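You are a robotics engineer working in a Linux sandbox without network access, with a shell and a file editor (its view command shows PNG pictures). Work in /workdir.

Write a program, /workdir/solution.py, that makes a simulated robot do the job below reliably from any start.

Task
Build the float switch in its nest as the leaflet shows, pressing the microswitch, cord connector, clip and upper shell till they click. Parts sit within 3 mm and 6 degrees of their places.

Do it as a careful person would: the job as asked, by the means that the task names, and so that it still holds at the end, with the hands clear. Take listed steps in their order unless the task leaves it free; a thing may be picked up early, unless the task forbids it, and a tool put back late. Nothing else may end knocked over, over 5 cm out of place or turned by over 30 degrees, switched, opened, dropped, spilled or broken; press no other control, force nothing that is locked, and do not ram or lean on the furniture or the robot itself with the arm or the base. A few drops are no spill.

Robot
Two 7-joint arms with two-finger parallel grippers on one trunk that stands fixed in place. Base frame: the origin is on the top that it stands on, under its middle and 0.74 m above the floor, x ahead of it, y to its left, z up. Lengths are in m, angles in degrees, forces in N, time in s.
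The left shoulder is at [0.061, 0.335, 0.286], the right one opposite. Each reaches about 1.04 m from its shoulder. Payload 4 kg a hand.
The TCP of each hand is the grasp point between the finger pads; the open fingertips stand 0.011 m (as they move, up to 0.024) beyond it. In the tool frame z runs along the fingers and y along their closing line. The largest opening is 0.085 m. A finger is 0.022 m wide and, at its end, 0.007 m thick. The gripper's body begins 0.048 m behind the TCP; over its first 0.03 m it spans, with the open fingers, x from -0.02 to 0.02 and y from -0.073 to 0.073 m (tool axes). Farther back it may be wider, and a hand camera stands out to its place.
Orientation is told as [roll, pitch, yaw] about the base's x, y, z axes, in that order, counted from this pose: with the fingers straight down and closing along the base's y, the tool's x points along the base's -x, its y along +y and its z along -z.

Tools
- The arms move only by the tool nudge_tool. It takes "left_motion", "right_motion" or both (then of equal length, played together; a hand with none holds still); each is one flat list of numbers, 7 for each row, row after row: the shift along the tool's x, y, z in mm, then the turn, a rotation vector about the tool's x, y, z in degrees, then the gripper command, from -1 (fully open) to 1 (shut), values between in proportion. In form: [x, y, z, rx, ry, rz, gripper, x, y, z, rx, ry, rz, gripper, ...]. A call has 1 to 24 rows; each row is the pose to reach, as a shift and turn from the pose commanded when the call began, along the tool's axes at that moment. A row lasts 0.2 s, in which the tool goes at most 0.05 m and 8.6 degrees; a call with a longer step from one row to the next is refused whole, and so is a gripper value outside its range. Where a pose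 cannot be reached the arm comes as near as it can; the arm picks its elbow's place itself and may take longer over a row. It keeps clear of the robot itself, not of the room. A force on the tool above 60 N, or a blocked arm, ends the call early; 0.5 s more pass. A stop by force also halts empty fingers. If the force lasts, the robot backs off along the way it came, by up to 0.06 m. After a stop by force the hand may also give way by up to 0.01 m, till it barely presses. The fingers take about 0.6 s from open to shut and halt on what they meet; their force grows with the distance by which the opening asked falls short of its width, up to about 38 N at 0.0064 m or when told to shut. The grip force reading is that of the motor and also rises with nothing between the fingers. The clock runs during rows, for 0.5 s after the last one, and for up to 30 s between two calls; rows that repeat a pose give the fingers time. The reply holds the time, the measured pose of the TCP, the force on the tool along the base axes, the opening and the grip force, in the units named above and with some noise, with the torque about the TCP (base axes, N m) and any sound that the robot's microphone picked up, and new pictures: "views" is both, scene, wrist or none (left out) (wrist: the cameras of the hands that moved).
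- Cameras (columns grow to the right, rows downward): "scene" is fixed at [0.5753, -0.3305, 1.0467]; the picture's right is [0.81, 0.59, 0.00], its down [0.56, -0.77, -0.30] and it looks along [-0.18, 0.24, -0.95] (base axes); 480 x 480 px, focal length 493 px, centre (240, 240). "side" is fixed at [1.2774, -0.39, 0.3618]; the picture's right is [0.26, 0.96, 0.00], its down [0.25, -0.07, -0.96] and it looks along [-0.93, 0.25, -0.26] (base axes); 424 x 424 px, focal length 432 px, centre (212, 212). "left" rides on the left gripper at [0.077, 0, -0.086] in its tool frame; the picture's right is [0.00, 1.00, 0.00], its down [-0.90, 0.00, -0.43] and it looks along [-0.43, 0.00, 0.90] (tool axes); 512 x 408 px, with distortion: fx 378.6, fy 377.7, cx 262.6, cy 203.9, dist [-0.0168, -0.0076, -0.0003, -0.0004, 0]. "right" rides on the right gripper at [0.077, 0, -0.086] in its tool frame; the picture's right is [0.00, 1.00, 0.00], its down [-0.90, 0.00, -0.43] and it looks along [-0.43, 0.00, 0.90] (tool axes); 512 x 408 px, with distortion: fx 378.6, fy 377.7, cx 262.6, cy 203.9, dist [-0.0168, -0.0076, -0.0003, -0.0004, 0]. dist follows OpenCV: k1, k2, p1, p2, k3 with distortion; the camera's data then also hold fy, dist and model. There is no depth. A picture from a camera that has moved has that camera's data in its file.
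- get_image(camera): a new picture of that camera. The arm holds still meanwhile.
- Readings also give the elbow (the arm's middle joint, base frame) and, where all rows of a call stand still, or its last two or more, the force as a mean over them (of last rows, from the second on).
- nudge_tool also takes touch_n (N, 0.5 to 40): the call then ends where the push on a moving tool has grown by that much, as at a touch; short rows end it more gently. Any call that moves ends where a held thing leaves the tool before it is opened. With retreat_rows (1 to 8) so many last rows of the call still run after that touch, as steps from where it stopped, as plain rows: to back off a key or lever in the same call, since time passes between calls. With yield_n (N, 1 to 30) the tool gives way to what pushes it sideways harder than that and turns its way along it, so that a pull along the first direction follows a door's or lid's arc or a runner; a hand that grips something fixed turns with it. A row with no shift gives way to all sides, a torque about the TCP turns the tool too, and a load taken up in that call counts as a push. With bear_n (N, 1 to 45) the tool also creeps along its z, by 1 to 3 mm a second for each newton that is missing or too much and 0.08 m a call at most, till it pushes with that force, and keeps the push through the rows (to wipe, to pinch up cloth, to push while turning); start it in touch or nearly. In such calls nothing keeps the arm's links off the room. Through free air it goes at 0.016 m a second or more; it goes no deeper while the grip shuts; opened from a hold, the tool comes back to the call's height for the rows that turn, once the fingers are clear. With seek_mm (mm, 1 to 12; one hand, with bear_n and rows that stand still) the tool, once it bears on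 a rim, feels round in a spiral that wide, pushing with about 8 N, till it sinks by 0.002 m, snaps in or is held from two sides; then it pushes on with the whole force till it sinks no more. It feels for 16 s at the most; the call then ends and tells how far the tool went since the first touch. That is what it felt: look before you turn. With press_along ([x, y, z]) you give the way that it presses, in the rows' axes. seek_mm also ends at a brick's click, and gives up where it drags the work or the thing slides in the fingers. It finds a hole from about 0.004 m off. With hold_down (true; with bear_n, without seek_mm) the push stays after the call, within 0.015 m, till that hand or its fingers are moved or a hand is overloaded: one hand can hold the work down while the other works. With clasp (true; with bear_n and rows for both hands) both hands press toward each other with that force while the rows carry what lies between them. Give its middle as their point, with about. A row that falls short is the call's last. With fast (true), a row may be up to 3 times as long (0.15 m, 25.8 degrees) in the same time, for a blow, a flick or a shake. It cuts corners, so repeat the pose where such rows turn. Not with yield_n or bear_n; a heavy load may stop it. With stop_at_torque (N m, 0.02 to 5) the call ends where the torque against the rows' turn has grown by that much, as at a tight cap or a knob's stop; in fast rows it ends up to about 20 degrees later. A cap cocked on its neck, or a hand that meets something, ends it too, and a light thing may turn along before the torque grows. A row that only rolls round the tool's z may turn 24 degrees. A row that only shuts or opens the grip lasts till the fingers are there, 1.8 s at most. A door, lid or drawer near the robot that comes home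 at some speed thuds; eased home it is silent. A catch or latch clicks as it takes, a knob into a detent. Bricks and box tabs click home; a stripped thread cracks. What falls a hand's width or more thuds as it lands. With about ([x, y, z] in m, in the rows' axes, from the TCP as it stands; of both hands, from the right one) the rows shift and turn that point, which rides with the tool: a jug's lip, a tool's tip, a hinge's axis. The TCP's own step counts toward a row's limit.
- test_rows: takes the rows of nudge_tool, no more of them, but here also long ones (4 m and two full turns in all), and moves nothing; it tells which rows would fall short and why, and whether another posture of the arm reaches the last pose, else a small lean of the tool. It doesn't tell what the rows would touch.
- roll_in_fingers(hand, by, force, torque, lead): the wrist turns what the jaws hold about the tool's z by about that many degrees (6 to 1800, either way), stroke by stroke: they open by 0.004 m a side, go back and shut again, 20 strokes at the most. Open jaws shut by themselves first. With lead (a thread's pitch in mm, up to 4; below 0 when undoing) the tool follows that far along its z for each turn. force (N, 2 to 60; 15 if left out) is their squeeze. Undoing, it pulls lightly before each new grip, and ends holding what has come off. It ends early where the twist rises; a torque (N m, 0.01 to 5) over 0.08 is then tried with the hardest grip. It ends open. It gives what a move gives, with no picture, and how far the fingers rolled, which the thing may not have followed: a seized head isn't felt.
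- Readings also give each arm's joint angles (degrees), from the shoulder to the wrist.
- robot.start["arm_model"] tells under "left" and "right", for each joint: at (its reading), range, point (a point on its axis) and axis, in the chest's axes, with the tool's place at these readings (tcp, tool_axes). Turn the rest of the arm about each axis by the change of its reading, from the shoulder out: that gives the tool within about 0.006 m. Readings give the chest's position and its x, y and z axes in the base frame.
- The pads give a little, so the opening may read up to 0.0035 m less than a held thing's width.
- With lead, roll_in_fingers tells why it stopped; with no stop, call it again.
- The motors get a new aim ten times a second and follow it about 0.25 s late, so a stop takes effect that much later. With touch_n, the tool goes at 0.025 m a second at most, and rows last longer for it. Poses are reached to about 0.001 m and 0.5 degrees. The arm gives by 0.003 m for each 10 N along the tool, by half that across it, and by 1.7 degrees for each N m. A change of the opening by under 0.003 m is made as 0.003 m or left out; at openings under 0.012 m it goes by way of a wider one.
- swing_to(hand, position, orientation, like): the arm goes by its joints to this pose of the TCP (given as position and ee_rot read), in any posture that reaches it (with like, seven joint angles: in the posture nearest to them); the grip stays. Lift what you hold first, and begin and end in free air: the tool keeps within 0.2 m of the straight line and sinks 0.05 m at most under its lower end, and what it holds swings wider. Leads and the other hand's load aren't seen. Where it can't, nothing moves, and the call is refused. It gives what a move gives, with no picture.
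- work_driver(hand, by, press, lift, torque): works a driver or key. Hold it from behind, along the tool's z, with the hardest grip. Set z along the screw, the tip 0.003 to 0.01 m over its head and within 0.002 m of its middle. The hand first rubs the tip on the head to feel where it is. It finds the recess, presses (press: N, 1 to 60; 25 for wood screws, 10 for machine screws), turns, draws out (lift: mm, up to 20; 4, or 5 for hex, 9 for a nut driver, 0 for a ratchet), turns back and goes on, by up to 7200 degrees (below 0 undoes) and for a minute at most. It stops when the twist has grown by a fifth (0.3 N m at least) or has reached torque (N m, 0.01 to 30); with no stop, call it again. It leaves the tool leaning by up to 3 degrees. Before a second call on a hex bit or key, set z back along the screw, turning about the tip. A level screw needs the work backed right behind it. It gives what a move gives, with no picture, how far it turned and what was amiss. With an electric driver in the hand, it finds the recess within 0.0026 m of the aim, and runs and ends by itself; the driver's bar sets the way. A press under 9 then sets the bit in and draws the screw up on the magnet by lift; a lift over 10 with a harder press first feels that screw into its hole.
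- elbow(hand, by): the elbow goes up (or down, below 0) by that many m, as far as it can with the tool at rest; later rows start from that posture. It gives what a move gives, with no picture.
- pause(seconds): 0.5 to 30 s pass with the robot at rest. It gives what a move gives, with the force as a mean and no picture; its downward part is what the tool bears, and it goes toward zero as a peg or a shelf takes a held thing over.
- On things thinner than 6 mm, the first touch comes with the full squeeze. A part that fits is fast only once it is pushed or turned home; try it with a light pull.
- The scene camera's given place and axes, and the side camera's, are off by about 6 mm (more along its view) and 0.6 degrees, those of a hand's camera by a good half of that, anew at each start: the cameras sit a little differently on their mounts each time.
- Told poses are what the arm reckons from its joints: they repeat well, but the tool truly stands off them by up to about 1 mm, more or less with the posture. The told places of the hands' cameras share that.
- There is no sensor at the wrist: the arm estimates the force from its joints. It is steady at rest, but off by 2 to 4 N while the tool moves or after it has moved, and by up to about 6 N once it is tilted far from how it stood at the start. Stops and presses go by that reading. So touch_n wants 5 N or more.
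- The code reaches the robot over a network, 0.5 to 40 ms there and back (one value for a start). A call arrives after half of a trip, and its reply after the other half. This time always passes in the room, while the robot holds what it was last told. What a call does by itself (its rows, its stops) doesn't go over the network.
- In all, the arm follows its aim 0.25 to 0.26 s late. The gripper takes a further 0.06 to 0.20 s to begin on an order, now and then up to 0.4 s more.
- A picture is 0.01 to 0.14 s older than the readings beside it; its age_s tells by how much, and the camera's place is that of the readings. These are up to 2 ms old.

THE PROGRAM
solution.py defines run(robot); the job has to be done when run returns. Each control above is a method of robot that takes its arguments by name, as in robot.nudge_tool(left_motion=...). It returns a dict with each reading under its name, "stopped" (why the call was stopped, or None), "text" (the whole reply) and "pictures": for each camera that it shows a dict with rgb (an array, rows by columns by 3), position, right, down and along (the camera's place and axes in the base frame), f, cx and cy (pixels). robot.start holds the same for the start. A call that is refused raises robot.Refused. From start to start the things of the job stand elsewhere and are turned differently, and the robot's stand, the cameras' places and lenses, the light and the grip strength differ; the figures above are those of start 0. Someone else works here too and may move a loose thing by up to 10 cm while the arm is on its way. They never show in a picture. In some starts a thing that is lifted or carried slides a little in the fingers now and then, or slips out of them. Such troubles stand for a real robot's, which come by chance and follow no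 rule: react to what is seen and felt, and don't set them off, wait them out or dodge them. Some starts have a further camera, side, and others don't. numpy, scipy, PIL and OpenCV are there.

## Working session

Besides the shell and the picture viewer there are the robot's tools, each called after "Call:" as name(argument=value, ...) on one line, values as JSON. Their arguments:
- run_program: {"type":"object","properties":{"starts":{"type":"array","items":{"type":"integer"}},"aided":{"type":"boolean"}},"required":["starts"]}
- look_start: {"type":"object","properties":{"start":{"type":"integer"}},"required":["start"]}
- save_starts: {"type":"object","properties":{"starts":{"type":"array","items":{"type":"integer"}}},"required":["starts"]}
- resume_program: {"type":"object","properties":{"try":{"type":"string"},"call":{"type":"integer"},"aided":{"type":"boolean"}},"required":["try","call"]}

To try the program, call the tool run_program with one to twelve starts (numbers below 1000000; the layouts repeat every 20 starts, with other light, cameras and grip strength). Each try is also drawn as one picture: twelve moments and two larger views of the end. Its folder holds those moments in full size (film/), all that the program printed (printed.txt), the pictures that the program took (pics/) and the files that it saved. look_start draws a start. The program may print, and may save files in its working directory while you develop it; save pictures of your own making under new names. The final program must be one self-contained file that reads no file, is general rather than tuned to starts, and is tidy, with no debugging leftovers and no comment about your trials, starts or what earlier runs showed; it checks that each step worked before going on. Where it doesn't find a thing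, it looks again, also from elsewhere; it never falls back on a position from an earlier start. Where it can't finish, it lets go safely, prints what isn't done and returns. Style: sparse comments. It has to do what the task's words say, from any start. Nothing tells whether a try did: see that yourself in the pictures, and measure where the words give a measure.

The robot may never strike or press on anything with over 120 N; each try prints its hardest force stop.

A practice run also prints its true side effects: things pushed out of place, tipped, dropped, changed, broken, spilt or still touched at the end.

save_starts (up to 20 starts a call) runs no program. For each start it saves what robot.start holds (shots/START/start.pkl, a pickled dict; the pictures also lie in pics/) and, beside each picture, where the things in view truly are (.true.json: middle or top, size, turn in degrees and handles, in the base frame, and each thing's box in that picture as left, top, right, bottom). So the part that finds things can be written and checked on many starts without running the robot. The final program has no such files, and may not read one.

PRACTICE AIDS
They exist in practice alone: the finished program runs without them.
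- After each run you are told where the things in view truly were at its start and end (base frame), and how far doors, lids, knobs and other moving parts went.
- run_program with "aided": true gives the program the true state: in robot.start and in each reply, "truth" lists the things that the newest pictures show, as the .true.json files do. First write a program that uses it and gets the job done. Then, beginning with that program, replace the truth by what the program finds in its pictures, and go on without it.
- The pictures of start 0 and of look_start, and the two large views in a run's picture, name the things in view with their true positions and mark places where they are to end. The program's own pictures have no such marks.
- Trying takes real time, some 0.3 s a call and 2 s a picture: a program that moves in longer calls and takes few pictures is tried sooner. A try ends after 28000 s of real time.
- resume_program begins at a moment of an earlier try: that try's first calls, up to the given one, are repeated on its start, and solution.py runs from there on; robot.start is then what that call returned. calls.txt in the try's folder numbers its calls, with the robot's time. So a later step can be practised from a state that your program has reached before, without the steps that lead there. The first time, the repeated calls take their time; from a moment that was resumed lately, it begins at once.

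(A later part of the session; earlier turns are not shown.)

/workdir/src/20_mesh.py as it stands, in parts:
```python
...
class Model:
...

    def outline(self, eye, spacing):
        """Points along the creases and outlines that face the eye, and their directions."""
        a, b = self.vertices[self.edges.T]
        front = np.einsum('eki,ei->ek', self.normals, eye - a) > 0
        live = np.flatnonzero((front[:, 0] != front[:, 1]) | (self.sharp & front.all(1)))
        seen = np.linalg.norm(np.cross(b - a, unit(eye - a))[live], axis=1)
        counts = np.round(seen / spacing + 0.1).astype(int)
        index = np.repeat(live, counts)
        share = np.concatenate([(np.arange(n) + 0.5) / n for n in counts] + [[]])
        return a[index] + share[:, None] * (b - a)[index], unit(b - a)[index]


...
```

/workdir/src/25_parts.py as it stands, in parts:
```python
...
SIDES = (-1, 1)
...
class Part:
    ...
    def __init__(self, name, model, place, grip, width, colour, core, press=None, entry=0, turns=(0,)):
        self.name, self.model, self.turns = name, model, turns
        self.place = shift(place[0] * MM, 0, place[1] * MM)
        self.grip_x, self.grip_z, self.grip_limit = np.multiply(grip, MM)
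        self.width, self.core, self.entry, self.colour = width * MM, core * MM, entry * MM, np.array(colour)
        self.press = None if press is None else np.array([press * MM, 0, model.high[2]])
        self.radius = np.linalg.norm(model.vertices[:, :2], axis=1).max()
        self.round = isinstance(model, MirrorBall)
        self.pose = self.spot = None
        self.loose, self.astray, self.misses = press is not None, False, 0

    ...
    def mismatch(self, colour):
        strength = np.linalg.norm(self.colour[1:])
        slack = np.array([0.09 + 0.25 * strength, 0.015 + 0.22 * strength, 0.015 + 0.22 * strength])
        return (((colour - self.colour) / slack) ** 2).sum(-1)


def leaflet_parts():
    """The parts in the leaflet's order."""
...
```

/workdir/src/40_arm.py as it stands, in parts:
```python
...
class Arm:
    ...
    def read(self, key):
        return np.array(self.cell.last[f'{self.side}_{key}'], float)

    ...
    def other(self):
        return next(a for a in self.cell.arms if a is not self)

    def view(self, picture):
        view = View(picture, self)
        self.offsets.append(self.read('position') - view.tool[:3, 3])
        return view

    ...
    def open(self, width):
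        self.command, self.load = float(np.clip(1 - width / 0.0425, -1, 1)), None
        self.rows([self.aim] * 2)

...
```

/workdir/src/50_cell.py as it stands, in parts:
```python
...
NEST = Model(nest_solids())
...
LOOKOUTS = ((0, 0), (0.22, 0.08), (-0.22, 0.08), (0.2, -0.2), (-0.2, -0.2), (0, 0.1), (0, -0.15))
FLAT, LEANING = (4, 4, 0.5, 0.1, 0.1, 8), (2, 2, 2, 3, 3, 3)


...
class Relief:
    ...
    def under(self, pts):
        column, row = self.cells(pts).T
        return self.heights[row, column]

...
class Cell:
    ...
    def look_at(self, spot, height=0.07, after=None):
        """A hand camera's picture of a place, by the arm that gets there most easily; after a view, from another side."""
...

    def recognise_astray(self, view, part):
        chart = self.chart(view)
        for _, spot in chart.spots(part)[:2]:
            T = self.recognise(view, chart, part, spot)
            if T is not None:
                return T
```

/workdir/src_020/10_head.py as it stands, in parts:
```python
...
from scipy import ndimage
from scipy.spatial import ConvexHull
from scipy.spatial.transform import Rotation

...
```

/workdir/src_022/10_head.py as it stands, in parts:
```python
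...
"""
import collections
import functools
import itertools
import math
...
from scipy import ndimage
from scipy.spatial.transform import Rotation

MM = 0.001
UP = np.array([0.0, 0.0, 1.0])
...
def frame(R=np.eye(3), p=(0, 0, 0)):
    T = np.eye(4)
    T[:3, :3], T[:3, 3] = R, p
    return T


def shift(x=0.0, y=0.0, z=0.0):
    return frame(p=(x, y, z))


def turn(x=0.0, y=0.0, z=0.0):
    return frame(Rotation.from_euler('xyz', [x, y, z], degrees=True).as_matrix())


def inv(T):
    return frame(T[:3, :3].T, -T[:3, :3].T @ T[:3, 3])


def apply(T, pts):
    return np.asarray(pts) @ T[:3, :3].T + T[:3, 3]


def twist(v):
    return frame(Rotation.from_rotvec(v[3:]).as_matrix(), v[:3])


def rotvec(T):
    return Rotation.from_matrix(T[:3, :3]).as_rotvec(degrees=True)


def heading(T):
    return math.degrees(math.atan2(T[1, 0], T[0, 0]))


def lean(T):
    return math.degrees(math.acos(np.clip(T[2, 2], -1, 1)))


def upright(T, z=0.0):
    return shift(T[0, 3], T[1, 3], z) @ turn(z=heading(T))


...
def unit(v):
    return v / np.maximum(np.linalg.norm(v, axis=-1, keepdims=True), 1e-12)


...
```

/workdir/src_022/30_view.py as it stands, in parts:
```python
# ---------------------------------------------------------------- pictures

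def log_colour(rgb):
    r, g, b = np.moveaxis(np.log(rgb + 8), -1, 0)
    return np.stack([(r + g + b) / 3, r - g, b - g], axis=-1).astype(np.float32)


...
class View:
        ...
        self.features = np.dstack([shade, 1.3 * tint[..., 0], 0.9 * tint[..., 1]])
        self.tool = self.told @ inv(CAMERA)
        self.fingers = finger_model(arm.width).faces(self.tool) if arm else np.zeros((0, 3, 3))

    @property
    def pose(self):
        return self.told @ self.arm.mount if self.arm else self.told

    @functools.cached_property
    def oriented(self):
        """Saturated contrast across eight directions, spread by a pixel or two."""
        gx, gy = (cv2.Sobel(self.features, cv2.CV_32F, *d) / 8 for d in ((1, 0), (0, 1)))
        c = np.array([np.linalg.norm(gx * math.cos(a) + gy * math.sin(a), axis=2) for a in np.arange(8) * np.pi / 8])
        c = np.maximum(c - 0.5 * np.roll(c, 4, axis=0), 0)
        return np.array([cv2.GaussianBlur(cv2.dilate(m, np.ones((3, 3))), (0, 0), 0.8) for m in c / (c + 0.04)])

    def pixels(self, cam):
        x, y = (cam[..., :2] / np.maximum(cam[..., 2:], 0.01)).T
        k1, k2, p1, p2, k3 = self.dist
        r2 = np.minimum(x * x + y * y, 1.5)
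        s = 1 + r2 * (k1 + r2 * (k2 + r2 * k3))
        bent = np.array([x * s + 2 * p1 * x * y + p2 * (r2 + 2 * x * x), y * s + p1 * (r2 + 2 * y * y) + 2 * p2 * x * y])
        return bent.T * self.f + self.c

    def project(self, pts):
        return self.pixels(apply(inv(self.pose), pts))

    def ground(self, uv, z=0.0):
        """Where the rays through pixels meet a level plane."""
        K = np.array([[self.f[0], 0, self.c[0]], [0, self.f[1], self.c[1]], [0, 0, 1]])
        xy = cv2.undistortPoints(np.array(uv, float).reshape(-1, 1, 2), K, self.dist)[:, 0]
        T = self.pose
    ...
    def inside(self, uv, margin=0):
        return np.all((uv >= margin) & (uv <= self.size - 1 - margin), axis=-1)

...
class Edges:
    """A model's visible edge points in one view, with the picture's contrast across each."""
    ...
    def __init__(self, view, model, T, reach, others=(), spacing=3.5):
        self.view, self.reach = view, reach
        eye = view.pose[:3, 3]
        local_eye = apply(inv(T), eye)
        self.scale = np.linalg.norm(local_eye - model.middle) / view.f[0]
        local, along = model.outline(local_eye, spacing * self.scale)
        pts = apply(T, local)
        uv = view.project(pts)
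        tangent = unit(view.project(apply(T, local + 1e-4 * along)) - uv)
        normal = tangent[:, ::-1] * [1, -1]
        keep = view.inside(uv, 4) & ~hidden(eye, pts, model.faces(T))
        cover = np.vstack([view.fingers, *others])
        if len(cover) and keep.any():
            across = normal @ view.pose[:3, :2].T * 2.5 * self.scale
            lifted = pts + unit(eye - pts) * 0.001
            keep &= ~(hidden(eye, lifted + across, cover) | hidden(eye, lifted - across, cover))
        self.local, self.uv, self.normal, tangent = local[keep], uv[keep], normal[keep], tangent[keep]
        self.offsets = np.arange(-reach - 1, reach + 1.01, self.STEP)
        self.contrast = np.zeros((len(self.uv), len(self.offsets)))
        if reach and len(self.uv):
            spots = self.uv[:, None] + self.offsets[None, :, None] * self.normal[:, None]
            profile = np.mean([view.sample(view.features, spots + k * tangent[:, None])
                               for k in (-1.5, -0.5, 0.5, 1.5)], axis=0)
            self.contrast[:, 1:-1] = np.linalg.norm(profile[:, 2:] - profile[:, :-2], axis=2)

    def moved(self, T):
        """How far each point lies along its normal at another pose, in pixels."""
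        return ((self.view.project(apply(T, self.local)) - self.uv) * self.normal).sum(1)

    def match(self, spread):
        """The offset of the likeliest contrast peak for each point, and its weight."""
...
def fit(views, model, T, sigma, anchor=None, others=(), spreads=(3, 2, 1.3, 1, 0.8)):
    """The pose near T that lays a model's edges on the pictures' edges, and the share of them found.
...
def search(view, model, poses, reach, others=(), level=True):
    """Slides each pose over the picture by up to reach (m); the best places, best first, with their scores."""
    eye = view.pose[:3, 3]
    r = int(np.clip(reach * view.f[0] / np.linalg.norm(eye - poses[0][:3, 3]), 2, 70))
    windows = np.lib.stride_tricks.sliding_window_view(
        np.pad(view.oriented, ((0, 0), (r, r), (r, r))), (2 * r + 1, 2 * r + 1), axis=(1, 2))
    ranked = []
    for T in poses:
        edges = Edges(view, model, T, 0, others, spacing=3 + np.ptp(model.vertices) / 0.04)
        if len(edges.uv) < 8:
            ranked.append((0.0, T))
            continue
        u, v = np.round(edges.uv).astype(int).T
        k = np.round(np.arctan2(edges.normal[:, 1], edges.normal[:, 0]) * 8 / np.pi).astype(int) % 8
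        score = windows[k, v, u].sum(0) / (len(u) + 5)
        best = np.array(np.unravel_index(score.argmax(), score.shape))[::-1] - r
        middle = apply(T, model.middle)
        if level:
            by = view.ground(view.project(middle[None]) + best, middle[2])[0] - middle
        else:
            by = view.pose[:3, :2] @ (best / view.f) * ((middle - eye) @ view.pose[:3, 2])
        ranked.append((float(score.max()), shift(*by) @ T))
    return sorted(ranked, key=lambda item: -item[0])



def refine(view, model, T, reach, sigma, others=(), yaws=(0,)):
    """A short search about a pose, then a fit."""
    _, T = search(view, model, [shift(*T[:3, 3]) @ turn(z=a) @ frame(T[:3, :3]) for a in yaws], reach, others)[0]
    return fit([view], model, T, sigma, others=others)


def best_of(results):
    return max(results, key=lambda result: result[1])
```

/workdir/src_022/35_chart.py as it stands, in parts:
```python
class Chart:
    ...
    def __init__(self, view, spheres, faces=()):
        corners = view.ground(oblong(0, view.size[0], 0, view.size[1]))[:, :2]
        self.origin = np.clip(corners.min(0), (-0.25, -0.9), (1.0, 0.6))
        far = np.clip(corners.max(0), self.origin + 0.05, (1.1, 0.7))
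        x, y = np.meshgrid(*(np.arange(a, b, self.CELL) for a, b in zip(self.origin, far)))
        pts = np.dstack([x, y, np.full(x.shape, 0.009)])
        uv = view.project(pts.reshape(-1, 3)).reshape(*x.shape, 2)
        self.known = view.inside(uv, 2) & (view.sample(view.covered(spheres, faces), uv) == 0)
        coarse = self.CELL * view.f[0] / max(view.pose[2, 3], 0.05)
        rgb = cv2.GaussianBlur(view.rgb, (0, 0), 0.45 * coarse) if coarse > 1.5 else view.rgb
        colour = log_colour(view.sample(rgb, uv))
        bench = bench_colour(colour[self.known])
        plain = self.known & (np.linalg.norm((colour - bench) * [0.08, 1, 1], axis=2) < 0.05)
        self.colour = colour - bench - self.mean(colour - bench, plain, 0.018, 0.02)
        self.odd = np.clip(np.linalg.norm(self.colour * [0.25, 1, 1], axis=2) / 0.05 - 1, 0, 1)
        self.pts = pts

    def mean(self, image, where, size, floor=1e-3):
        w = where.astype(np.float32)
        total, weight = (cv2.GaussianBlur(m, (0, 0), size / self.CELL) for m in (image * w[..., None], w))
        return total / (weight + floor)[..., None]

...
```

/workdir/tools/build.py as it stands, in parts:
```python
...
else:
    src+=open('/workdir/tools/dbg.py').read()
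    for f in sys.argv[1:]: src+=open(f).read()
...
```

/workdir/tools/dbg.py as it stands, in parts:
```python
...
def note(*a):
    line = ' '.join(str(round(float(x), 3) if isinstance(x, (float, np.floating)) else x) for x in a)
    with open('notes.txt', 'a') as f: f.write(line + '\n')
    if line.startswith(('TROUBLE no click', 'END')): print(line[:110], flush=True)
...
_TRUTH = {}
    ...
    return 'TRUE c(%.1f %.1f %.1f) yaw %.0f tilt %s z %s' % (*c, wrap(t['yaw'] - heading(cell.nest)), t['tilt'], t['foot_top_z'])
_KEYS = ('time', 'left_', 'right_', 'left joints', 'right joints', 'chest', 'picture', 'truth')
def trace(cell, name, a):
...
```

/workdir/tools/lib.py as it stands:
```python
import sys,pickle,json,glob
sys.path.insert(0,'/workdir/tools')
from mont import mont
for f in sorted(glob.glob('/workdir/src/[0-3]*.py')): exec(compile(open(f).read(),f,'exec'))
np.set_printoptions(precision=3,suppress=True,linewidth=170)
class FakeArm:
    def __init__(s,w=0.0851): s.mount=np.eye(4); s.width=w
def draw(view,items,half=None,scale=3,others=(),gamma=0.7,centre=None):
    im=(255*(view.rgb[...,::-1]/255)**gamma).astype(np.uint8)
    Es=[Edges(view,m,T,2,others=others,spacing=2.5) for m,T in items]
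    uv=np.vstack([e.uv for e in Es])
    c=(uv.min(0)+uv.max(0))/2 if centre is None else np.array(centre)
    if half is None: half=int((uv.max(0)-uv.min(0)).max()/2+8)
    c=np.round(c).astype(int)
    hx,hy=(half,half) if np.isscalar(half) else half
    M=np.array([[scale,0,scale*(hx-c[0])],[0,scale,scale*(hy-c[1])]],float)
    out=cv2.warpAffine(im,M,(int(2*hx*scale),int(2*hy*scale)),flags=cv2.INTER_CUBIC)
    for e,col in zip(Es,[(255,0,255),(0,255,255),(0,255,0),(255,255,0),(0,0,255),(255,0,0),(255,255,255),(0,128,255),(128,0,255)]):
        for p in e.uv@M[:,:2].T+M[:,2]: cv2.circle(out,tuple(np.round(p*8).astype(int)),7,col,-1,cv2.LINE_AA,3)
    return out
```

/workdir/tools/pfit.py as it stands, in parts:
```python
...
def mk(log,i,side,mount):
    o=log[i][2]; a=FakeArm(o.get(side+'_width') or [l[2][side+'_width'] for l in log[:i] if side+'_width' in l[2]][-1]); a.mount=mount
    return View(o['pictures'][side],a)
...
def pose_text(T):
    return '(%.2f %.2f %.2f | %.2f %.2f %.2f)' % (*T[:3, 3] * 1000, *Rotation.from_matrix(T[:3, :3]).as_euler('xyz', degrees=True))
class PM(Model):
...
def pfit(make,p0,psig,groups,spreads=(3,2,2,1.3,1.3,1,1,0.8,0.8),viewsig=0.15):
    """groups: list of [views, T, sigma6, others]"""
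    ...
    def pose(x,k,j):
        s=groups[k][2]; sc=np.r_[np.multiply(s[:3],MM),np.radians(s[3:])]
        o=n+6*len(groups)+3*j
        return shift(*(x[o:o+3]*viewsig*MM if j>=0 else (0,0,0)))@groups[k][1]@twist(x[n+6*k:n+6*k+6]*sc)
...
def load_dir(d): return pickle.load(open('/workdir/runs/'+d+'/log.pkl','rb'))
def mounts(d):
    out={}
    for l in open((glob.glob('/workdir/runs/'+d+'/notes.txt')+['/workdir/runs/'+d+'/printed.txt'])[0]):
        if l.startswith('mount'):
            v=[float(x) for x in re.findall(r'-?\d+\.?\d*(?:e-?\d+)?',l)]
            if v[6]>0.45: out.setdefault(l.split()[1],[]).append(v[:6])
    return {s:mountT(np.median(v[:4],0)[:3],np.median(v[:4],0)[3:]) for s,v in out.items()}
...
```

```bash
cd /workdir && for p in "lower shell" microswitch "cord connector" "ball cage" striker "steel ball" clip "upper shell"; do echo -n "$p: "; grep -h "^recognise $p" runs/02[0-2]*/notes.txt | grep -v "^$" | sed "s/recognise $p //" | awk '{printf "%s/%s ", $1, ($(NF-1)=="colour"?$NF:"-")}' | cut -c1-900; echo; done; cat tools/replay.py
```

```text
lower shell: 0.361/- 0.768/- 0.756/- 0.745/- 0.785/- 0.375/- 0.481/- 0.693/- 0.274/- 0.316/- 0.727/- 0.726/0.079 0.763/0.163 0.745/0.05 0.782/2.431 0.734/0.404 0.772/0.396 0.788/1.37 0.74/0.223 0.715/0.035 

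microswitch: 0.815/- 0.756/- 0.65/- 0.736/- 0.831/- 0.766/- 0.747/- 0.336/- 0.283/- 0.158/- 0.279/- 0.701/- 0.782/- 0.715/- 0.677/0.798 0.754/3.521 0.688/0.044 0.761/7.269 0.804/4.192 0.666/1.569 

cord connector: 0.5/- 0.57/- 0.353/- 0.012/- 0.016/- 0.014/- 0.426/- 0.641/- 0.518/- 0.586/- 0.627/- 0.553/- 0.508/- 0.446/- 0.672/- 0.584/- 0.605/0.027 0.746/1.128 0.686/0.984 0.571/0.444 0.645/2.186 0.6/1.16 0.544/0.779 

ball cage: 0.712/- 0.676/- 0.609/- 0.698/- 0.668/- 0.708/- 0.707/- 0.738/- 0.718/- 0.636/- 0.666/- 0.704/- 0.746/- 0.665/- 0.69/0.157 0.707/0.285 0.752/0.185 0.664/2.204 0.723/0.22 0.901/0.813 0.678/1.057 0.741/1.987 0.229/4.334 0.013/10.357 0.415/5.761 0.173/2.916 0.056/10.264 0.24/5.978 0.007/8.996 0.197/6.619 0.045/8.932 0.238/2.207 0.012/9.697 0.378/3.597 0.304/1.176 0.188/3.451 0.059/10.445 0.374/6.672 0.214/5.248 0.048/10.357 0.211/5.65 0.016/8.9 0.19/6.613 0.135/8.534 0.242/0.622 0.064/21.853 0.222/4.241 0.011/8.461 0.219/3.885 0.045/12.472 0.181/15.195 0.129/12.89 0.365/6.531 0.2/5.272 0.059/10.624 0.249/5.951 0.02/9.02 0.193/6.612 0.114/8.333 0.278/0.603 0.013/9.311 0.215/4.105 0.015/9.919 0.205/4.202 0.051/12.054 0.124/12.638 0.119/9.786 0.384/7.315 0.193/5.083 0.061/10.581 0.242/5.66 0.022/8.565 0.193/6.926 0.081/9.185 0.229/0.618 0.069/17.572 0.203/4.342 0.011/9.544 0.22/4.232 0.045/11.

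striker: 0.779/- 0.757/- 0.671/- 0.819/- 0.843/- 0.754/- 0.733/- 0.833/- 0.715/- 0.72/- 0.691/1.666 0.773/1.331 0.691/1.494 0.683/1.686 0.679/0.54 0.737/2.787 0.801/0.999 0.797/0.936 

steel ball: 0.59/- 0.529/- 0.542/- 0.424/- 0.676/- 0.629/- 0.617/- 0.219/- 0.037/- 0.213/- 0.209/- 0.034/- 0.235/- 0.218/- 0.032/- 0.321/- 0.453/- 0.354/- 0.451/- 0.525/- 0.535/- 0.51/- 0.432/2.5 0.559/3.487 0.544/2.237 0.393/0.131 0.662/1.16 0.524/0.297 

clip: 0.712/- 0.739/- 0.775/- 0.793/- 0.76/- 0.772/- 0.695/- 0.717/- 0.705/- 0.66/- 0.556/1.968 0.715/0.079 0.795/0.089 0.704/1.818 0.781/0.026 0.795/0.097 

upper shell: 0.902/- 0.405/- 0.816/- 0.331/- 0.416/- 0.614/- 0.708/- 0.502/- 0.697/- 0.649/- 0.377/- 0.62/- 0.554/- 0.444/- 0.41/- 0.276/- 0.773/- 0.488/0.214 0.274/0.381 0.686/0.734 0.511/0.538 0.571/0.41 0.442/0.138 0.391/3.665 0.707/1.696 

# replay.py rundir : runs solution.py against the logged replies, as far as the calls agree; notes go to /tmp/replay/notes.txt
import sys,os,pickle,runpy,shutil
d=sys.argv[1]; start,log=pickle.load(open('/workdir/runs/'+d+'/log.pkl','rb'))
out='/tmp/replay/'+d; shutil.rmtree(out,ignore_errors=True); os.makedirs(out); os.chdir(out)
class R:
    class Refused(Exception): pass
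    def __init__(s): s.start=start; s.i=0
    def __getattr__(s,k):
        def f(**a):
            if s.i>=len(log): raise SystemExit('log ended')
            k0,a0,o=log[s.i]
            if k0!=k or a0.get('camera')!=a.get('camera') or a0.get('hand')!=a.get('hand'): raise SystemExit('diverged at %d: %s / %s'%(s.i,k0,k))
            s.i+=1; return o
        return f
runpy.run_path('/workdir/solution.py')['run'](R())
```

```bash
cd /workdir && grep -n "^recognise \(steel ball\|lower shell\|microswitch\|cord connector\) 0\.[0-3]" runs/02[0-2]*/notes.txt | grep -v start20 | cut -c1-150; grep -n "^track" runs/02[0-2]*/notes.txt | awk '$NF<0.45' | grep -v start20 | cut -c1-150
```

```text
runs/020_start5/notes.txt:18:recognise lower shell 0.361 (7.5 -186.7 -0.2 | -0.0 0.0 9.0)
runs/020_start8/notes.txt:19:recognise cord connector 0.353 (82.5 -170.4 -0.0 | 0.0 -0.0 -113.5)
runs/020_start8/notes.txt:60:recognise cord connector 0.012 (108.7 -97.9 0.0 | 0.0 0.0 103.9)
runs/020_start8/notes.txt:61:recognise cord connector 0.016 (113.0 -293.1 -0.0 | 0.0 -0.0 -80.1)
runs/020_start8/notes.txt:62:recognise cord connector 0.014 (95.3 -177.2 -0.0 | -0.0 0.0 56.1)
runs/021_start10/notes.txt:17:recognise lower shell 0.375 (417.8 -270.4 0.1 | -0.0 0.0 49.0)
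runs/021_start12/notes.txt:125:recognise steel ball 0.219 (260.5 -474.3 -0.0 | -0.0 0.0 -0.3)
runs/021_start12/notes.txt:126:recognise steel ball 0.037 (199.0 -501.5 -0.0 | -0.0 -0.0 0.0)
runs/021_start12/notes.txt:127:recognise steel ball 0.213 (260.2 -474.4 -0.0 | 0.0 -0.0 0.3)
runs/021_start12/notes.txt:128:recognise steel ball 0.209 (259.6 -474.0 -0.0 | -0.0 -0.0 -0.1)
runs/021_start12/notes.txt:129:recognise steel ball 0.034 (201.1 -501.0 0.0 | 0.0 -0.0 0.1)
runs/021_start12/notes.txt:130:recognise steel ball 0.235 (260.4 -474.5 -0.0 | -0.0 0.0 -0.2)
runs/021_start12/notes.txt:131:recognise steel ball 0.218 (260.8 -475.2 -0.0 | 0.0 -0.0 0.2)
runs/021_start12/notes.txt:132:recognise steel ball 0.032 (197.2 -498.4 -0.0 | 0.0 -0.0 0.0)
runs/021_start12/notes.txt:133:recognise steel ball 0.321 (261.3 -475.4 0.0 | 0.0 0.0 0.4)
runs/021_start13/notes.txt:18:recognise microswitch 0.336 (313.6 -58.2 0.0 | 0.0 -0.0 -103.3)
runs/021_start13/notes.txt:37:recognise microswitch 0.283 (309.7 -56.1 -0.0 | -0.0 -0.0 81.6)
runs/021_start13/notes.txt:38:recognise microswitch 0.158 (330.0 -172.7 -0.0 | 0.0 0.0 -104.3)
runs/021_start13/notes.txt:39:recognise microswitch 0.279 (310.6 -56.2 -0.0 | 0.0 -0.0 81.7)
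runs/021_start15/notes.txt:17:recognise lower shell 0.274 (294.1 -110.2 0.3 | -0.0 0.0 135.5)
runs/021_start15/notes.txt:18:recognise lower shell 0.316 (294.4 -109.9 0.3 | 0.0 0.0 135.6)
runs/021_start15/notes.txt:78:recognise steel ball 0.354 (392.1 -330.9 -0.0 | -0.0 0.0 2.1)
runs/022_start17/notes.txt:139:recognise steel ball 0.393 (604.6 -132.4 -0.0 | -0.0 0.0 -2.9) colour 0.131
runs/020_start7/notes.txt:146:track (422.0 34.9 -0.1 | 0.0 0.0 2.2) 0.409
runs/020_start8/notes.txt:134:track (470.8 -55.0 -0.1 | -0.0 0.0 2.0) 0.426
runs/020_start8/notes.txt:135:track (470.7 -55.5 -0.1 | -0.0 0.0 3.9) 0.413
runs/020_start9/notes.txt:124:track (676.9 59.7 -0.1 | -0.0 -0.0 -5.5) 0.407
runs/020_start9/notes.txt:167:track (744.5 -131.9 -0.2 | -0.0 -0.0 -144.3) 0.406
runs/020_start9/notes.txt:177:track (723.9 -65.2 0.1 | 0.0 -0.0 -103.9) 0.372
runs/021_start10/notes.txt:173:track (646.6 26.9 1.2 | 0.0 -0.0 -164.3) 0.421
runs/021_start12/notes.txt:135:track (260.8 -475.0 -0.0 | 0.0 0.0 0.5) 0.258
runs/021_start12/notes.txt:136:track (260.5 -475.0 -0.0 | 0.0 0.0 0.6) 0.294
runs/021_start13/notes.txt:69:track (309.8 -60.1 0.0 | -0.0 -0.0 163.4) 0.021
runs/021_start13/notes.txt:132:track (534.9 -176.5 -0.1 | -0.0 -0.0 -1.0) 0.374
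runs/021_start13/notes.txt:133:track (534.7 -176.8 -0.1 | -0.0 -0.0 -0.8) 0.313
runs/021_start15/notes.txt:20:track (293.7 -110.6 0.3 | 0.0 0.0 133.2) 0.401
runs/021_start17/notes.txt:130:track (604.6 -132.4 -0.1 | -0.0 0.0 1.0) 0.308
runs/021_start17/notes.txt:131:track (604.5 -132.4 -0.1 | -0.0 -0.0 -0.1) 0.443
runs/022_start11/notes.txt:145:track (425.6 37.6 -0.1 | -0.0 0.0 0.0) 0.414
runs/022_start11/notes.txt:146:track (425.7 37.4 -0.1 | -0.0 0.0 -2.3) 0.372
runs/022_start14/notes.txt:24:track (330.5 -121.6 0.2 | 0.0 -0.0 135.5) 0.034
runs/022_start17/notes.txt:110:track (245.2 37.4 -0.2 | 0.0 0.0 39.6) 0.018
runs/022_start17/notes.txt:136:track (604.8 -133.5 -0.1 | 0.0 0.0 120.3) 0.219
runs/022_start17/notes.txt:141:track (604.6 -132.5 -0.1 | 0.0 0.0 120.9) 0.315
runs/022_start17/notes.txt:142:track (604.5 -132.4 -0.0 | 0.0 0.0 121.2) 0.427
runs/022_start18/notes.txt:20:track (419.6 94.4 0.5 | 0.0 -0.0 -31.2) 0.041
```

```bash
cd /workdir && sed -n 120,140p runs/021_start12/notes.txt | cut -c1-150; sed -n 14,22p runs/021_start15/notes.txt| cut -c1-150; sed -n 15,45p runs/021_start13/notes.txt| cut -c1-150
cat > /tmp/a.py <<'EOF'
exec(open('/workdir/tools/pfit.py').read())
P={p.name:p for p in leaflet_parts()}
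def views_of(d,pos,maxd=0.25):
    start,log=load_dir(d); M=mounts(d); out=[]
    for i,(k,a,o) in enumerate(log):
        if k=='get_image' and a['camera'] in M:
            v=mk(log,i,a['camera'],M[a['camera']])
            if np.linalg.norm(v.pose[:3,3]-pos)<maxd and v.inside(v.project(pos[None])[0],20): out.append((i,v))
    return out
ims=[]
for d,name,T,lo in [('021_start12','steel ball',shift(.2608,-.475),0),('021_start15','lower shell',shift(.2937,-.1106)@turn(z=133.2),0),('021_start13','microswitch',shift(.3136,-.0582)@turn(z=-103.3),0)]:
    V=views_of(d,T[:3,3]); print(d,[i for i,_ in V])
    for i,v in (V[-8:-4] if 'ball' in name else V[:4]):
        T2,s=refine(v,P[name].model,T,0.004,(4,4,.5,.1,.1,8)); print(i,s,pose_text(T2))
        ims.append(cv2.resize(draw(v,[(P[name].model,T2)],scale=5),(300,300)))
while len(ims)%4: ims.append(np.zeros((300,300,3),np.uint8))
cv2.imwrite('/workdir/view/a.png',np.vstack([np.hstack(ims[i:i+4]) for i in range(0,len(ims),4)]))
EOF
python3 /tmp/a.py
```

```text
in hand (0.4 0.1 0.4 | 0.0 -0.5 0.1) kept 0.495 free 0.518 px 0.502 0.018
down (-0.4 0.1 0.0 | -0.1 0.2 0.2) [ 0.3 -0.9  4.6] proud 0.088
nest moved (0.3 -0.2 0.1 | 0.0 -0.0 -0.0) 0.86 / lower shell (-0.1 0.0 -0.0 | 0.0 -0.0 0.1) 0.69 / ball cage (0.3 0.4 0.0 | 0.0 0.0 0.4) 0.71
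built striker (-0.2 0.3 0.4 | 0.9 0.1 0.0) 0.709 TRUE c(3.3 1.8 17.8) yaw 1 tilt 0 z [0.015, 0.035]
===== steel ball 228.5 156
recognise steel ball 0.219 (260.5 -474.3 -0.0 | -0.0 0.0 -0.3)
recognise steel ball 0.037 (199.0 -501.5 -0.0 | -0.0 -0.0 0.0)
recognise steel ball 0.213 (260.2 -474.4 -0.0 | 0.0 -0.0 0.3)
recognise steel ball 0.209 (259.6 -474.0 -0.0 | -0.0 -0.0 -0.1)
recognise steel ball 0.034 (201.1 -501.0 0.0 | 0.0 -0.0 0.1)
recognise steel ball 0.235 (260.4 -474.5 -0.0 | -0.0 0.0 -0.2)
recognise steel ball 0.218 (260.8 -475.2 -0.0 | 0.0 -0.0 0.2)
recognise steel ball 0.032 (197.2 -498.4 -0.0 | 0.0 -0.0 0.0)
recognise steel ball 0.321 (261.3 -475.4 0.0 | 0.0 0.0 0.4)
grasp (0, 0) True [('right', 0.45), ('right', 1.35), ('right', 0.55), ('right', 1.45), ('right', 0.65), ('right', 1.55)]
track (260.8 -475.0 -0.0 | 0.0 0.0 0.5) 0.258
track (260.5 -475.0 -0.0 | 0.0 0.0 0.6) 0.294
gripped (260.7 -474.9 -0.0 | 0.2 0.0 -20.0) 0.352 width 0.019 in hand (-0.0 -0.1 0.3 | 0.0 -0.0 -19.8)
in hand (0.8 -0.0 -0.9 | -0.0 0.0 -0.0) kept 0.281 free 0.374 px 0.738 0.019
in hand (-1.0 -0.0 -1.2 | 0.0 -0.0 0.0) kept 0.298 free 0.371 px 0.532 0.019
nest moved (-0.3 0.7 0.0 | 0.0 -0.0 -0.1) 0.85 / lower shell (-0.1 0.1 0.0 | -0.0 0.0 0.1) 0.71 / ball cage (0.4 0.4 0.0 | 0.0 0.0 0.4) 0.74
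spot clip None []
spot upper shell [ 0.5143 -0.2987  0.    ] [0.2]
===== lower shell 16.8 15
recognise lower shell 0.274 (294.1 -110.2 0.3 | -0.0 0.0 135.5)
recognise lower shell 0.316 (294.4 -109.9 0.3 | 0.0 0.0 135.6)
grasp (0, 0) True [('left', 1.63), ('left', 1.07)]
track (293.7 -110.6 0.3 | 0.0 0.0 133.2) 0.401
track (293.4 -110.8 0.4 | 0.0 -0.0 132.0) 0.761
gripped (293.2 -110.5 0.5 | 0.0 -0.2 132.3) 0.752 width 0.052 in hand (0.6 0.2 0.5 | 0.1 -0.1 0.4)
spot upper shell [ 0.3225 -0.2115  0.    ] [0.3, 15.4]
===== lower shell 17.9 15
recognise lower shell 0.693 (205.6 -54.1 0.4 | -0.0 -0.0 38.9)
recognise microswitch 0.336 (313.6 -58.2 0.0 | 0.0 -0.0 -103.3)
recognise cord connector 0.627 (309.2 -59.0 0.0 | 0.0 -0.0 164.0)
grasp (0, 0) True [('right', 0.75), ('left', 0.52), ('right', 0.99), ('left', 1.42)]
track (205.5 -54.0 0.5 | -0.0 0.0 38.9) 0.741
track (205.4 -53.8 0.6 | -0.0 0.0 38.9) 0.688
gripped (205.4 -53.6 0.4 | -0.1 0.0 39.1) 0.638 width 0.052 in hand (-0.3 -0.1 -0.1 | -0.2 0.0 0.0)
in hand (0.1 0.0 -0.2 | -0.0 0.0 0.0) kept 0.608 free 0.614 px 0.149 0.052
in hand (0.2 0.0 -0.2 | -0.0 -0.2 -0.0) kept 0.658 free 0.667 px 0.253 0.052
nest moved (-0.0 0.1 0.1 | 0.0 -0.0 0.0) 0.71
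hover error (0.2 0.2 53.0 | 0.1 0.1 0.3)
in hand (0.0 0.0 -0.1 | -0.1 -0.0 -0.0) kept 0.655 free 0.657 px 0.097 0.052
nest moved (-0.0 0.2 -0.2 | 0.0 -0.0 0.0) 0.71
hover error (-0.3 0.3 8.1 | 0.0 0.1 0.2)
   [nudge_tool t=44.8] stopped in row 12 (left hand): the force on the tool changed by as much as was asked; the commanded pose now lies on the row's 
in hand (-0.1 0.0 0.1 | 0.0 -0.1 0.0) kept 0.696 free 0.7 px 0.191 0.052
down (0.0 -0.5 0.6 | 0.0 0.1 0.2) [-0.5  0.7  1.1] proud 0.756
nest moved (0.3 -0.4 0.3 | 0.0 -0.1 -0.1) 0.77 / lower shell (0.2 -0.0 0.0 | -0.0 0.0 0.3) 0.76
built lower shell (-0.1 -0.1 0.5 | -0.2 0.3 0.3) 0.768 TRUE c(-0.4 -0.3 8.7) yaw 0 tilt 0 z [0.008, 0.025]
===== microswitch 47.2 37
recognise microswitch 0.283 (309.7 -56.1 -0.0 | -0.0 -0.0 81.6)
recognise microswitch 0.158 (330.0 -172.7 -0.0 | 0.0 0.0 -104.3)
recognise microswitch 0.279 (310.6 -56.2 -0.0 | 0.0 -0.0 81.7)
recognise microswitch 0.701 (429.2 90.1 -0.0 | -0.0 -0.0 129.4)
grasp (0, 0) True [('right', 2.43), ('left', 0.87), ('right', 1.08), ('left', 1.77)]
track (429.1 90.0 -0.1 | -0.0 -0.0 129.6) 0.737
track (429.1 90.3 -0.1 | -0.0 -0.0 129.4) 0.699
gripped (428.3 90.8 -0.0 | 0.2 -0.3 129.5) 0.68 width 0.028 in hand (0.8 -0.0 -0.2 | -0.0 -0.3 0.1)
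in hand (0.4 -0.0 -0.6 | -0.0 0.1 -0.0) kept 0.813 free 0.831 px 0.22 0.028
021_start12 [157, 161, 167, 170, 172, 175, 177]
157 0.30066519164230965 (260.90 -475.21 -0.01 | 0.00 0.00 1.22)
161 0.24828153780969847 (260.42 -474.48 -0.01 | -0.00 0.00 -0.24)
167 0.3292594915066865 (261.29 -475.39 0.00 | 0.00 0.00 0.48)
021_start15 [16, 19, 21, 24, 26, 51, 59, 72]
16 0.7136417303868977 (293.58 -110.98 0.57 | -0.01 0.03 131.99)
19 0.7690901774385398 (293.40 -110.67 0.51 | 0.01 -0.01 132.06)
21 0.7607799092164947 (293.36 -110.76 0.40 | 0.01 -0.04 132.02)
24 0.7492893462904996 (293.25 -110.49 0.43 | 0.00 -0.04 132.31)
021_start13 [38, 76, 79, 81, 84, 87, 89, 92, 94]
38 0.26628262176776235 (309.53 -57.26 -0.00 | -0.00 0.00 -103.11)
76 0.2246564931084041 (311.17 -57.82 -0.02 | -0.00 0.00 -103.59)
79 0.2560015268415404 (309.70 -58.43 -0.01 | -0.00 -0.00 -105.26)
81 0.026216980939094168 (310.35 -53.74 -0.00 | -0.00 -0.00 -103.93)
```

View /workdir/view/a.png

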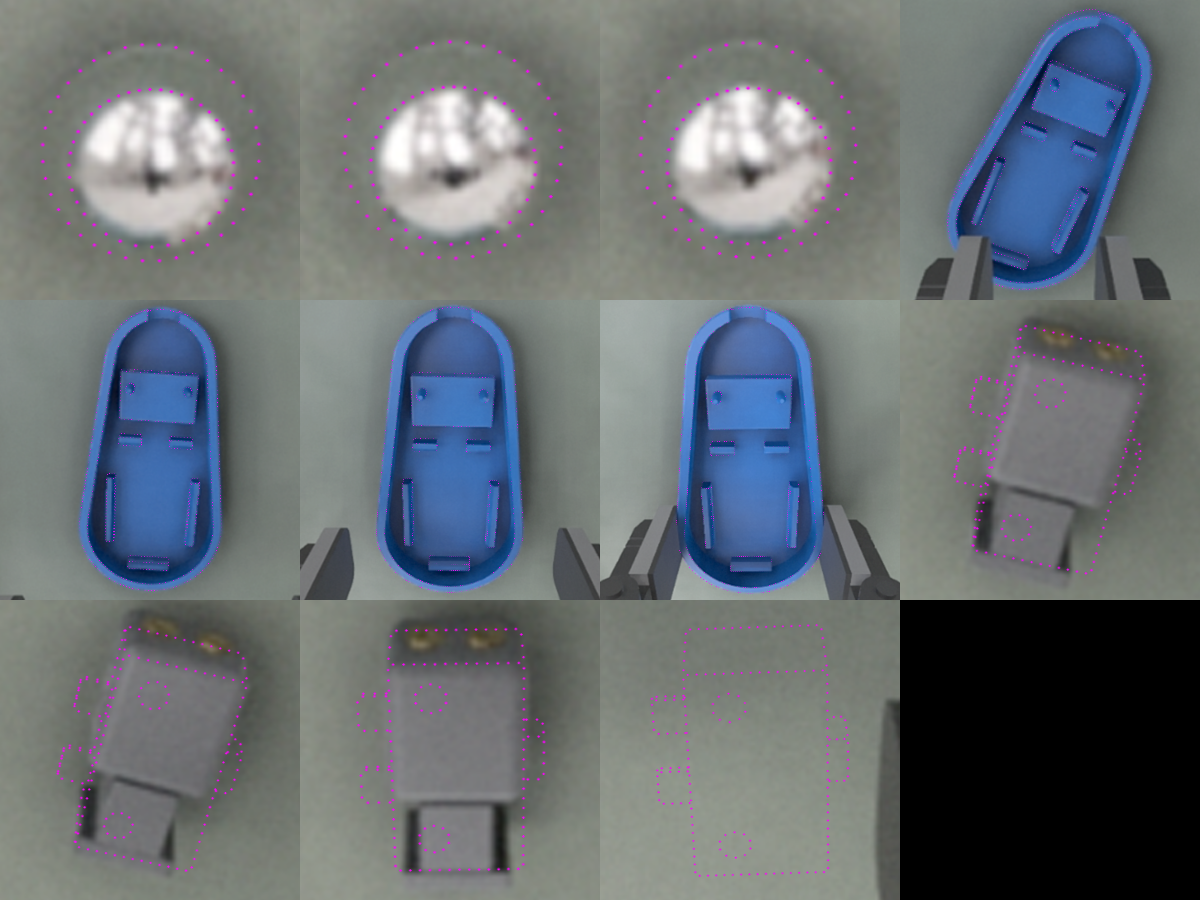

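```bash
cd /workdir && python3 - <<'EOF'
def sub(path, old, new, n=1):
    s=open(path).read()
    assert s.count(old)==n, (path, old, s.count(old))
    open(path,'w').write(s.replace(old,new))
sub('src/10_head.py','from scipy.spatial.transform import Rotation','from scipy.spatial import ConvexHull\nfrom scipy.spatial.transform import Rotation')
sub('src/20_mesh.py','''    def outline(self, eye, spacing):
        """Points along''','''    @functools.cached_property
    def lies(self):
        """The poses in which it can rest on a level top, with its middle over the origin."""
        planes = ConvexHull(self.vertices).equations
        normals, heights = planes[:, :3], -planes @ np.r_[self.middle, 1]
        overhang = (heights[:, None] * normals @ normals.T - heights).max(1)
        found = []
        for k in np.argsort(heights):
            if overhang[k] < 0.0003 and heights[k] < 0.025 and all(T[2, :3] @ normals[k] > -0.99 for T in found):
                side = unit(np.cross(normals[k], [1, 2, 3]))
                R = np.array([side, np.cross(side, normals[k]), -normals[k]])
                found.append(frame(R, heights[k] * UP - R @ self.middle))
        return found

    def outline(self, eye, spacing):
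        """Points along''')
EOF
cat > /tmp/a.py <<'EOF'
exec(open('/workdir/tools/pfit.py').read())
for p in leaflet_parts():
    print(p.name, p.model.middle*1000)
    if p.round: continue
    for T in p.model.lies: print('   up',T[2,:3], 'h %.1f'%(apply(T,p.model.middle)[2]*1000), np.linalg.det(T[:3,:3]).round(2), apply(T,p.model.vertices)[:,2].min().round(5))
EOF
python3 /tmp/a.py
```

```text
lower shell [-0.464  0.     8.5  ]
   up [ 0.042 -0.    -0.999] h 7.4 1.0 -0.0
   up [0. 0. 1.] h 8.5 1.0 0.0
   up [-0.146 -0.989 -0.   ] h 22.8 1.0 0.0
   up [-0.146  0.989  0.   ] h 22.8 1.0 0.0
microswitch [0.8  0.   5.16]
   up [ 0.002 -0.    -1.   ] h 5.2 1.0 -0.0
   up [-0. -0.  1.] h 5.2 1.0 0.0
   up [-0.798 -0.    -0.602] h 8.7 1.0 0.0
   up [ 1. -0. -0.] h 11.2 1.0 0.0
   up [-1. -0. -0.] h 11.2 1.0 0.0
   up [0.974 0.227 0.   ] h 11.6 1.0 0.0
   up [ 0.974 -0.227 -0.   ] h 11.6 1.0 0.0
   up [-0.845  0.535  0.   ] h 13.4 1.0 0.0
   up [-0.845 -0.535 -0.   ] h 13.4 1.0 0.0
   up [-0.  1. -0.] h 13.8 1.0 0.0
   up [ 0. -1.  0.] h 13.8 1.0 0.0
cord connector [0.775 0.    8.   ]
   up [-0. -1. -0.] h 7.9 1.0 0.0
   up [-0.  1. -0.] h 7.9 1.0 0.0
   up [-0. -0. -1.] h 8.0 1.0 0.0
   up [ 0. -0.  1.] h 8.0 1.0 0.0
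   up [-0.    -0.707  0.707] h 10.4 1.0 -0.0
   up [ 0.     0.707 -0.707] h 10.4 1.0 0.0
   up [0.    0.707 0.707] h 10.4 1.0 -0.0
   up [-0.    -0.707 -0.707] h 10.4 1.0 0.0
   up [-1.  0.  0.] h 14.7 1.0 0.0
   up [ 1. -0. -0.] h 14.7 1.0 0.0
ball cage [0. 0. 8.]
   up [0. 0. 1.] h 8.0 1.0 0.0
   up [-0.  0. -1.] h 8.0 1.0 0.0
   up [-0. -1. -0.] h 13.5 1.0 0.0
   up [-0.  1. -0.] h 13.5 1.0 0.0
   up [-1. -0. -0.] h 23.0 1.0 0.0
   up [ 1. -0. -0.] h 23.0 1.0 0.0
striker [0.225 0.    9.95 ]
   up [-0.511  0.86   0.   ] h 6.4 1.0 0.0
   up [-0.511 -0.86   0.   ] h 6.4 1.0 0.0
   up [-1.  0.  0.] h 7.6 1.0 0.0
   up [ 1. -0. -0.] h 7.6 1.0 0.0
   up [0. 0. 1.] h 9.7 1.0 -0.0
   up [-0.  0. -1.] h 9.8 1.0 0.0
steel ball [0.  0.  9.5]
clip [0. 0. 8.]
   up [0. 0. 1.] h 8.0 1.0 0.0
   up [-0.  0. -1.] h 8.0 1.0 0.0
   up [-0. -1. -0.] h 16.7 1.0 0.0
   up [-0.  1. -0.] h 16.7 1.0 0.0
upper shell [-0.371  0.    14.35 ]
   up [-0.  0. -1.] h 14.3 1.0 0.0
   up [-0.  0.  1.] h 14.3 1.0 0.0
```

```bash
cd /workdir && python3 - <<'EOF'
def sub(path, old, new, n=1):
    s=open(path).read()
    assert s.count(old)==n, (path, old, s.count(old))
    open(path,'w').write(s.replace(old,new))
sub('src/10_head.py','import collections\n','import collections\nimport copy\n')
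sub('src/10_head.py','''def upright(T, z=0.0):''','''def angle(A, B):
    return np.linalg.norm(rotvec(inv(A) @ B))


def upright(T, z=0.0):''')
sub('src/25_parts.py',"""        self.round = isinstance(model, MirrorBall)
""","""        self.round = isinstance(model, MirrorBall)
        self.least = 0.18 if self.round else 0.4
""")
sub('src/30_view.py','''            self.contrast[:, 1:-1] = np.linalg.norm(profile[:, 2:] - profile[:, :-2], axis=2)
''','''            self.contrast[:, 1:-1] = np.linalg.norm(profile[:, 2:] - profile[:, :-2], axis=2)

    def cells(self):
        """The direction, row and column of each point in the view's oriented contrast."""
        u, v = np.round(self.uv).astype(int).T
        return np.round(np.arctan2(self.normal[:, 1], self.normal[:, 0]) * 8 / np.pi).astype(int) % 8, v, u
''')
sub('src/30_view.py','''        u, v = np.round(edges.uv).astype(int).T
        k = np.round(np.arctan2(edges.normal[:, 1], edges.normal[:, 0]) * 8 / np.pi).astype(int) % 8
        score = windows[k, v, u].sum(0) / (len(u) + 5)
''','''        score = windows[edges.cells()].sum(0) / (len(edges.uv) + 5)
''')
sub('src/30_view.py','''    return sorted(ranked, key=lambda item: -item[0])


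''','''    return sorted(ranked, key=lambda item: -item[0])

''')
sub('src/30_view.py','''    return max(results, key=lambda result: result[1])
''','''    return max(results, key=lambda result: result[1])


def sift(view, colour, known):
    """The view with only the edges that lie where a mask is set and belong to no known model."""
    taken = np.zeros(view.oriented.shape, bool)
    for model, T in known:
        taken[Edges(view, model, T, 0, spacing=1).cells()] = True
    sifted = copy.copy(view)
    sifted.oriented = (view.oriented * ndimage.maximum_filter(colour, 7)
                       * ~ndimage.maximum_filter(taken, (3, 5, 5), mode='wrap'))
    return sifted


def climb(view, model, T):
    """Turns a pose bit by bit about its middle to where it matches best; its score and the pose."""
    for step in np.radians((12, 12, 8, 8, 4)):
        about = shift(*apply(T, model.middle))
        turned = [about @ twist(np.r_[0, 0, 0, s * step * axis]) @ inv(about) @ T for axis in np.eye(3) for s in SIDES]
        score, T = search(view, model, [T] + turned, 0.004)[0]
    return score, T


def agreement(views, model, T):
    """The share of a model's edges that some views show, allowing for their cameras' errors."""
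    return np.mean([fit([view], model, T, (1, 1, 0.2, 0.1, 0.1, 0.1), shift(*T[:3, 3]))[1] for view in views])


def triangulate(views, model, T):
    """Poses near one that the first of two views suggests, free or at rest on the bench, with their shares."""
    ray = unit(apply(T, model.middle) - views[0].pose[:3, 3])
    _, T = search(views[1], model, [shift(*s * ray) @ T for s in np.arange(-0.03, 0.02, 0.002)], 0.002)[0]
    T, _ = fit(views, model, T, (3, 3, 3, 8, 8, 8), shift(*apply(T, model.middle)))
    yield T, 0.92 * agreement(views, model, T)
    x, y, _ = apply(T, model.middle)
    for lie in model.lies:
        if lie[2, :3] @ T[2, :3] > 0.975 and apply(T, model.vertices)[:, 2].min() < 0.005:
            flat, _ = fit(views, model, shift(x, y) @ turn(z=heading(T @ inv(lie))) @ lie, FLAT, shift(x, y))
            yield flat, agreement(views, model, flat)


''')
sub('src/30_view.py','''# ---------------------------------------------------------------- pictures
''','''# ---------------------------------------------------------------- pictures

FLAT = (4, 4, 0.5, 0.1, 0.1, 8)

''')
sub('src/50_cell.py','FLAT, LEANING = (4, 4, 0.5, 0.1, 0.1, 8), (2, 2, 2, 3, 3, 3)\n','')
sub('src/35_chart.py','''        self.pts = pts
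''','''        self.pts, self.bench = pts, bench
''')
s=open('src/50_cell.py').read()
i=s.index('    def recognise_astray')
s=s[:i]+'''    def guesses(self, view, part):
        """Ways in which a part may lie on the bench or the nest, going by one picture; the likeliest first."""
        chart, model, relief = self.chart(view), part.model, self.relief(part)
        colour = log_colour(cv2.GaussianBlur(view.rgb, (0, 0), 1)) - chart.bench
        known = [(NEST, self.nest)] + [(other.model, other.pose) for other in self.built]
        sifted = sift(view, part.round | (part.mismatch(colour) < 20), known)
        over_nest = apply(self.nest, [(x * MM, y * MM, 0) for x in range(-75, 90, 40) for y in (-40, 0, 40)])
        over_nest[:, 2] = 0.7 * relief.under(over_nest)
        spots = [spot for _, spot in chart.spots(part)[:3]] + list(over_nest[view.inside(view.project(over_nest), 20)])
        lies = [np.eye(4)] if part.round else [turn(z=yaw) @ lie for lie in model.lies for yaw in range(0, 360, 12)]
        ranked = [hit for spot in spots for hit in search(sifted, model, [shift(*spot) @ T for T in lies], 0.025)]
        distinct = []
        for _, T in sorted(ranked, key=lambda hit: -hit[0])[:300]:
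            if all(angle(T, S) > 25 or np.linalg.norm((T - S)[:3] @ np.r_[model.middle, 1]) > 0.008 for S in distinct):
                distinct.append(T)
        return sorted((climb(sifted, model, T) for T in distinct[:20]), key=lambda hit: -hit[0])[:10]

    def recognise_astray(self, view, part):
        """The pose of a part that may lie anyhow, from a picture and a second one from another side; or None."""
        guesses = self.guesses(view, part)
        note('guesses', part.name, [round(s, 2) for s, _ in guesses])  # dbg
        if not guesses or guesses[0][0] < 0.3:
            return None
        views = [view, self.look_at(apply(guesses[0][1], part.model.middle), 0.1, after=view)]
        T, share = best_of(found for _, T in guesses for found in triangulate(views, part.model, T))
        note('astray', part.name, share, pose_text(T), 'lean', lean(T), truth_world(part))  # dbg
        return None if share < part.least else T
'''
open('src/50_cell.py','w').write(s)
s=open('tools/dbg.py').read()
s=s.replace("_KEYS = (","""def truth_world(p):
    t = _TRUTH.get(p.name.replace('clip', 'cage clip'))
    return '' if not t else 'TRUE c(%.1f %.1f %.1f) yaw %s tilt %s z %s' % (*np.multiply(t['centre'], 1000), t['yaw'], t['tilt'], t['foot_top_z'])
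_KEYS = (""")
open('tools/dbg.py','w').write(s)
EOF
cat tools/cellstub.py | head -40; grep -n "^nest\|^leaflet\|^mount" runs/022_start20/notes.txt | head -20 | cut -c1-160
```

```text
import pickle
class Cell:
    def __init__(self, robot):
        self.robot = robot; self.last = robot.start
        self.arms = [Arm(self, 'right'), Arm(self, 'left')]
        t = {t['name']: t for t in robot.start['truth']}['leaflet']
        self.leaflet = shift(*t['centre'][:2], 0) @ turn(z=t['yaw']) @ shift(y=-0.0965)
    def call(self, name, **a):
        self.last = getattr(self.robot, name)(**a)
        if self.last['stopped']: print('STOP', self.last['stopped'])
        return self.last
    def room_gap(self, s):
        u, v, z = apply(inv(self.leaflet), s[:, :3]).T
        d = np.max([z * 0.451 - v * 0.892, z - 0.265, np.abs(u) - 0.21], axis=0)
        return (d - s[:, 3]).min()
CAM = frame(np.array([[0, 1, 0], [-0.903, 0, -0.43], [-0.43, 0, 0.903]]).T, (0.077, 0, -0.086))
1:nest (467.5 -106.1 0.0 | 0.0 0.0 0.0) 0.838
2:leaflet (439.5 149.9 0.0 | 0.0 0.0 -5.0) 0.945
3:mount left [2.5731 3.6343 3.4862] [-0.0479  0.5047 -0.1703] 0.726
4:mount left [2.7087 3.8231 3.8238] [ 0.0111  0.4643 -0.0393] 0.709
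5:mount left [2.7389 3.786  3.5754] [ 0.0306  0.4302 -0.092 ] 0.74
6:mount left [2.866  4.0838 4.2958] [0.1199 0.3679 0.0053] 0.716
7:nest (452.2 -100.9 0.4 | -0.0 0.0 -0.2) 0.78 [0.78, 0.33]
25:nest moved (0.2 0.1 0.3 | -0.0 -0.0 -0.0) 0.97
28:nest moved (-0.2 0.1 -0.6 | 0.0 -0.0 0.0) 0.87
32:nest moved (0.0 0.0 0.1 | -0.0 -0.0 0.0) 0.87 / lower shell (0.1 -0.1 0.1 | -0.0 0.0 -0.1) 0.73
37:mount right [-1.7766  1.1522 -5.5178] [ 0.4119 -0.1089 -0.2375] 0.71
38:mount right [-1.7098  1.2575 -5.1399] [ 0.4376 -0.1205 -0.1723] 0.714
39:mount right [-1.8014  0.8924 -5.3503] [ 0.302  -0.0889 -0.2129] 0.729
40:mount right [-1.7516  0.6933 -4.2185] [ 0.2115 -0.106  -0.2098] 0.685
46:nest moved (0.6 1.5 -0.5 | -0.0 0.0 0.1) 0.76 / lower shell (0.2 -0.1 0.0 | 0.0 0.0 -0.1) 0.73
49:nest moved (-0.1 -0.2 -0.5 | 0.0 0.0 0.0) 0.72 / lower shell (0.4 -0.1 0.0 | -0.0 0.0 -0.0) 0.61
53:nest moved (-0.2 0.2 0.4 | -0.0 0.0 -0.0) 0.75 / lower shell (0.2 -0.1 0.0 | -0.0 0.0 0.0) 0.65
59:nest moved (0.1 0.3 -0.1 | 0.0 0.0 0.1) 0.78 / lower shell (0.1 -0.2 0.0 | -0.0 0.0 0.0) 0.66
69:nest moved (0.4 0.1 -0.1 | -0.0 -0.0 0.0) 0.87 / lower shell (-0.2 -0.4 0.0 | -0.0 -0.0 -0.2) 0.78
72:nest moved (-0.1 -0.1 -0.2 | -0.0 -0.0 -0.0) 0.91 / lower shell (-0.3 -0.5 0.0 | -0.0 -0.0 -0.2) 0.76
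```

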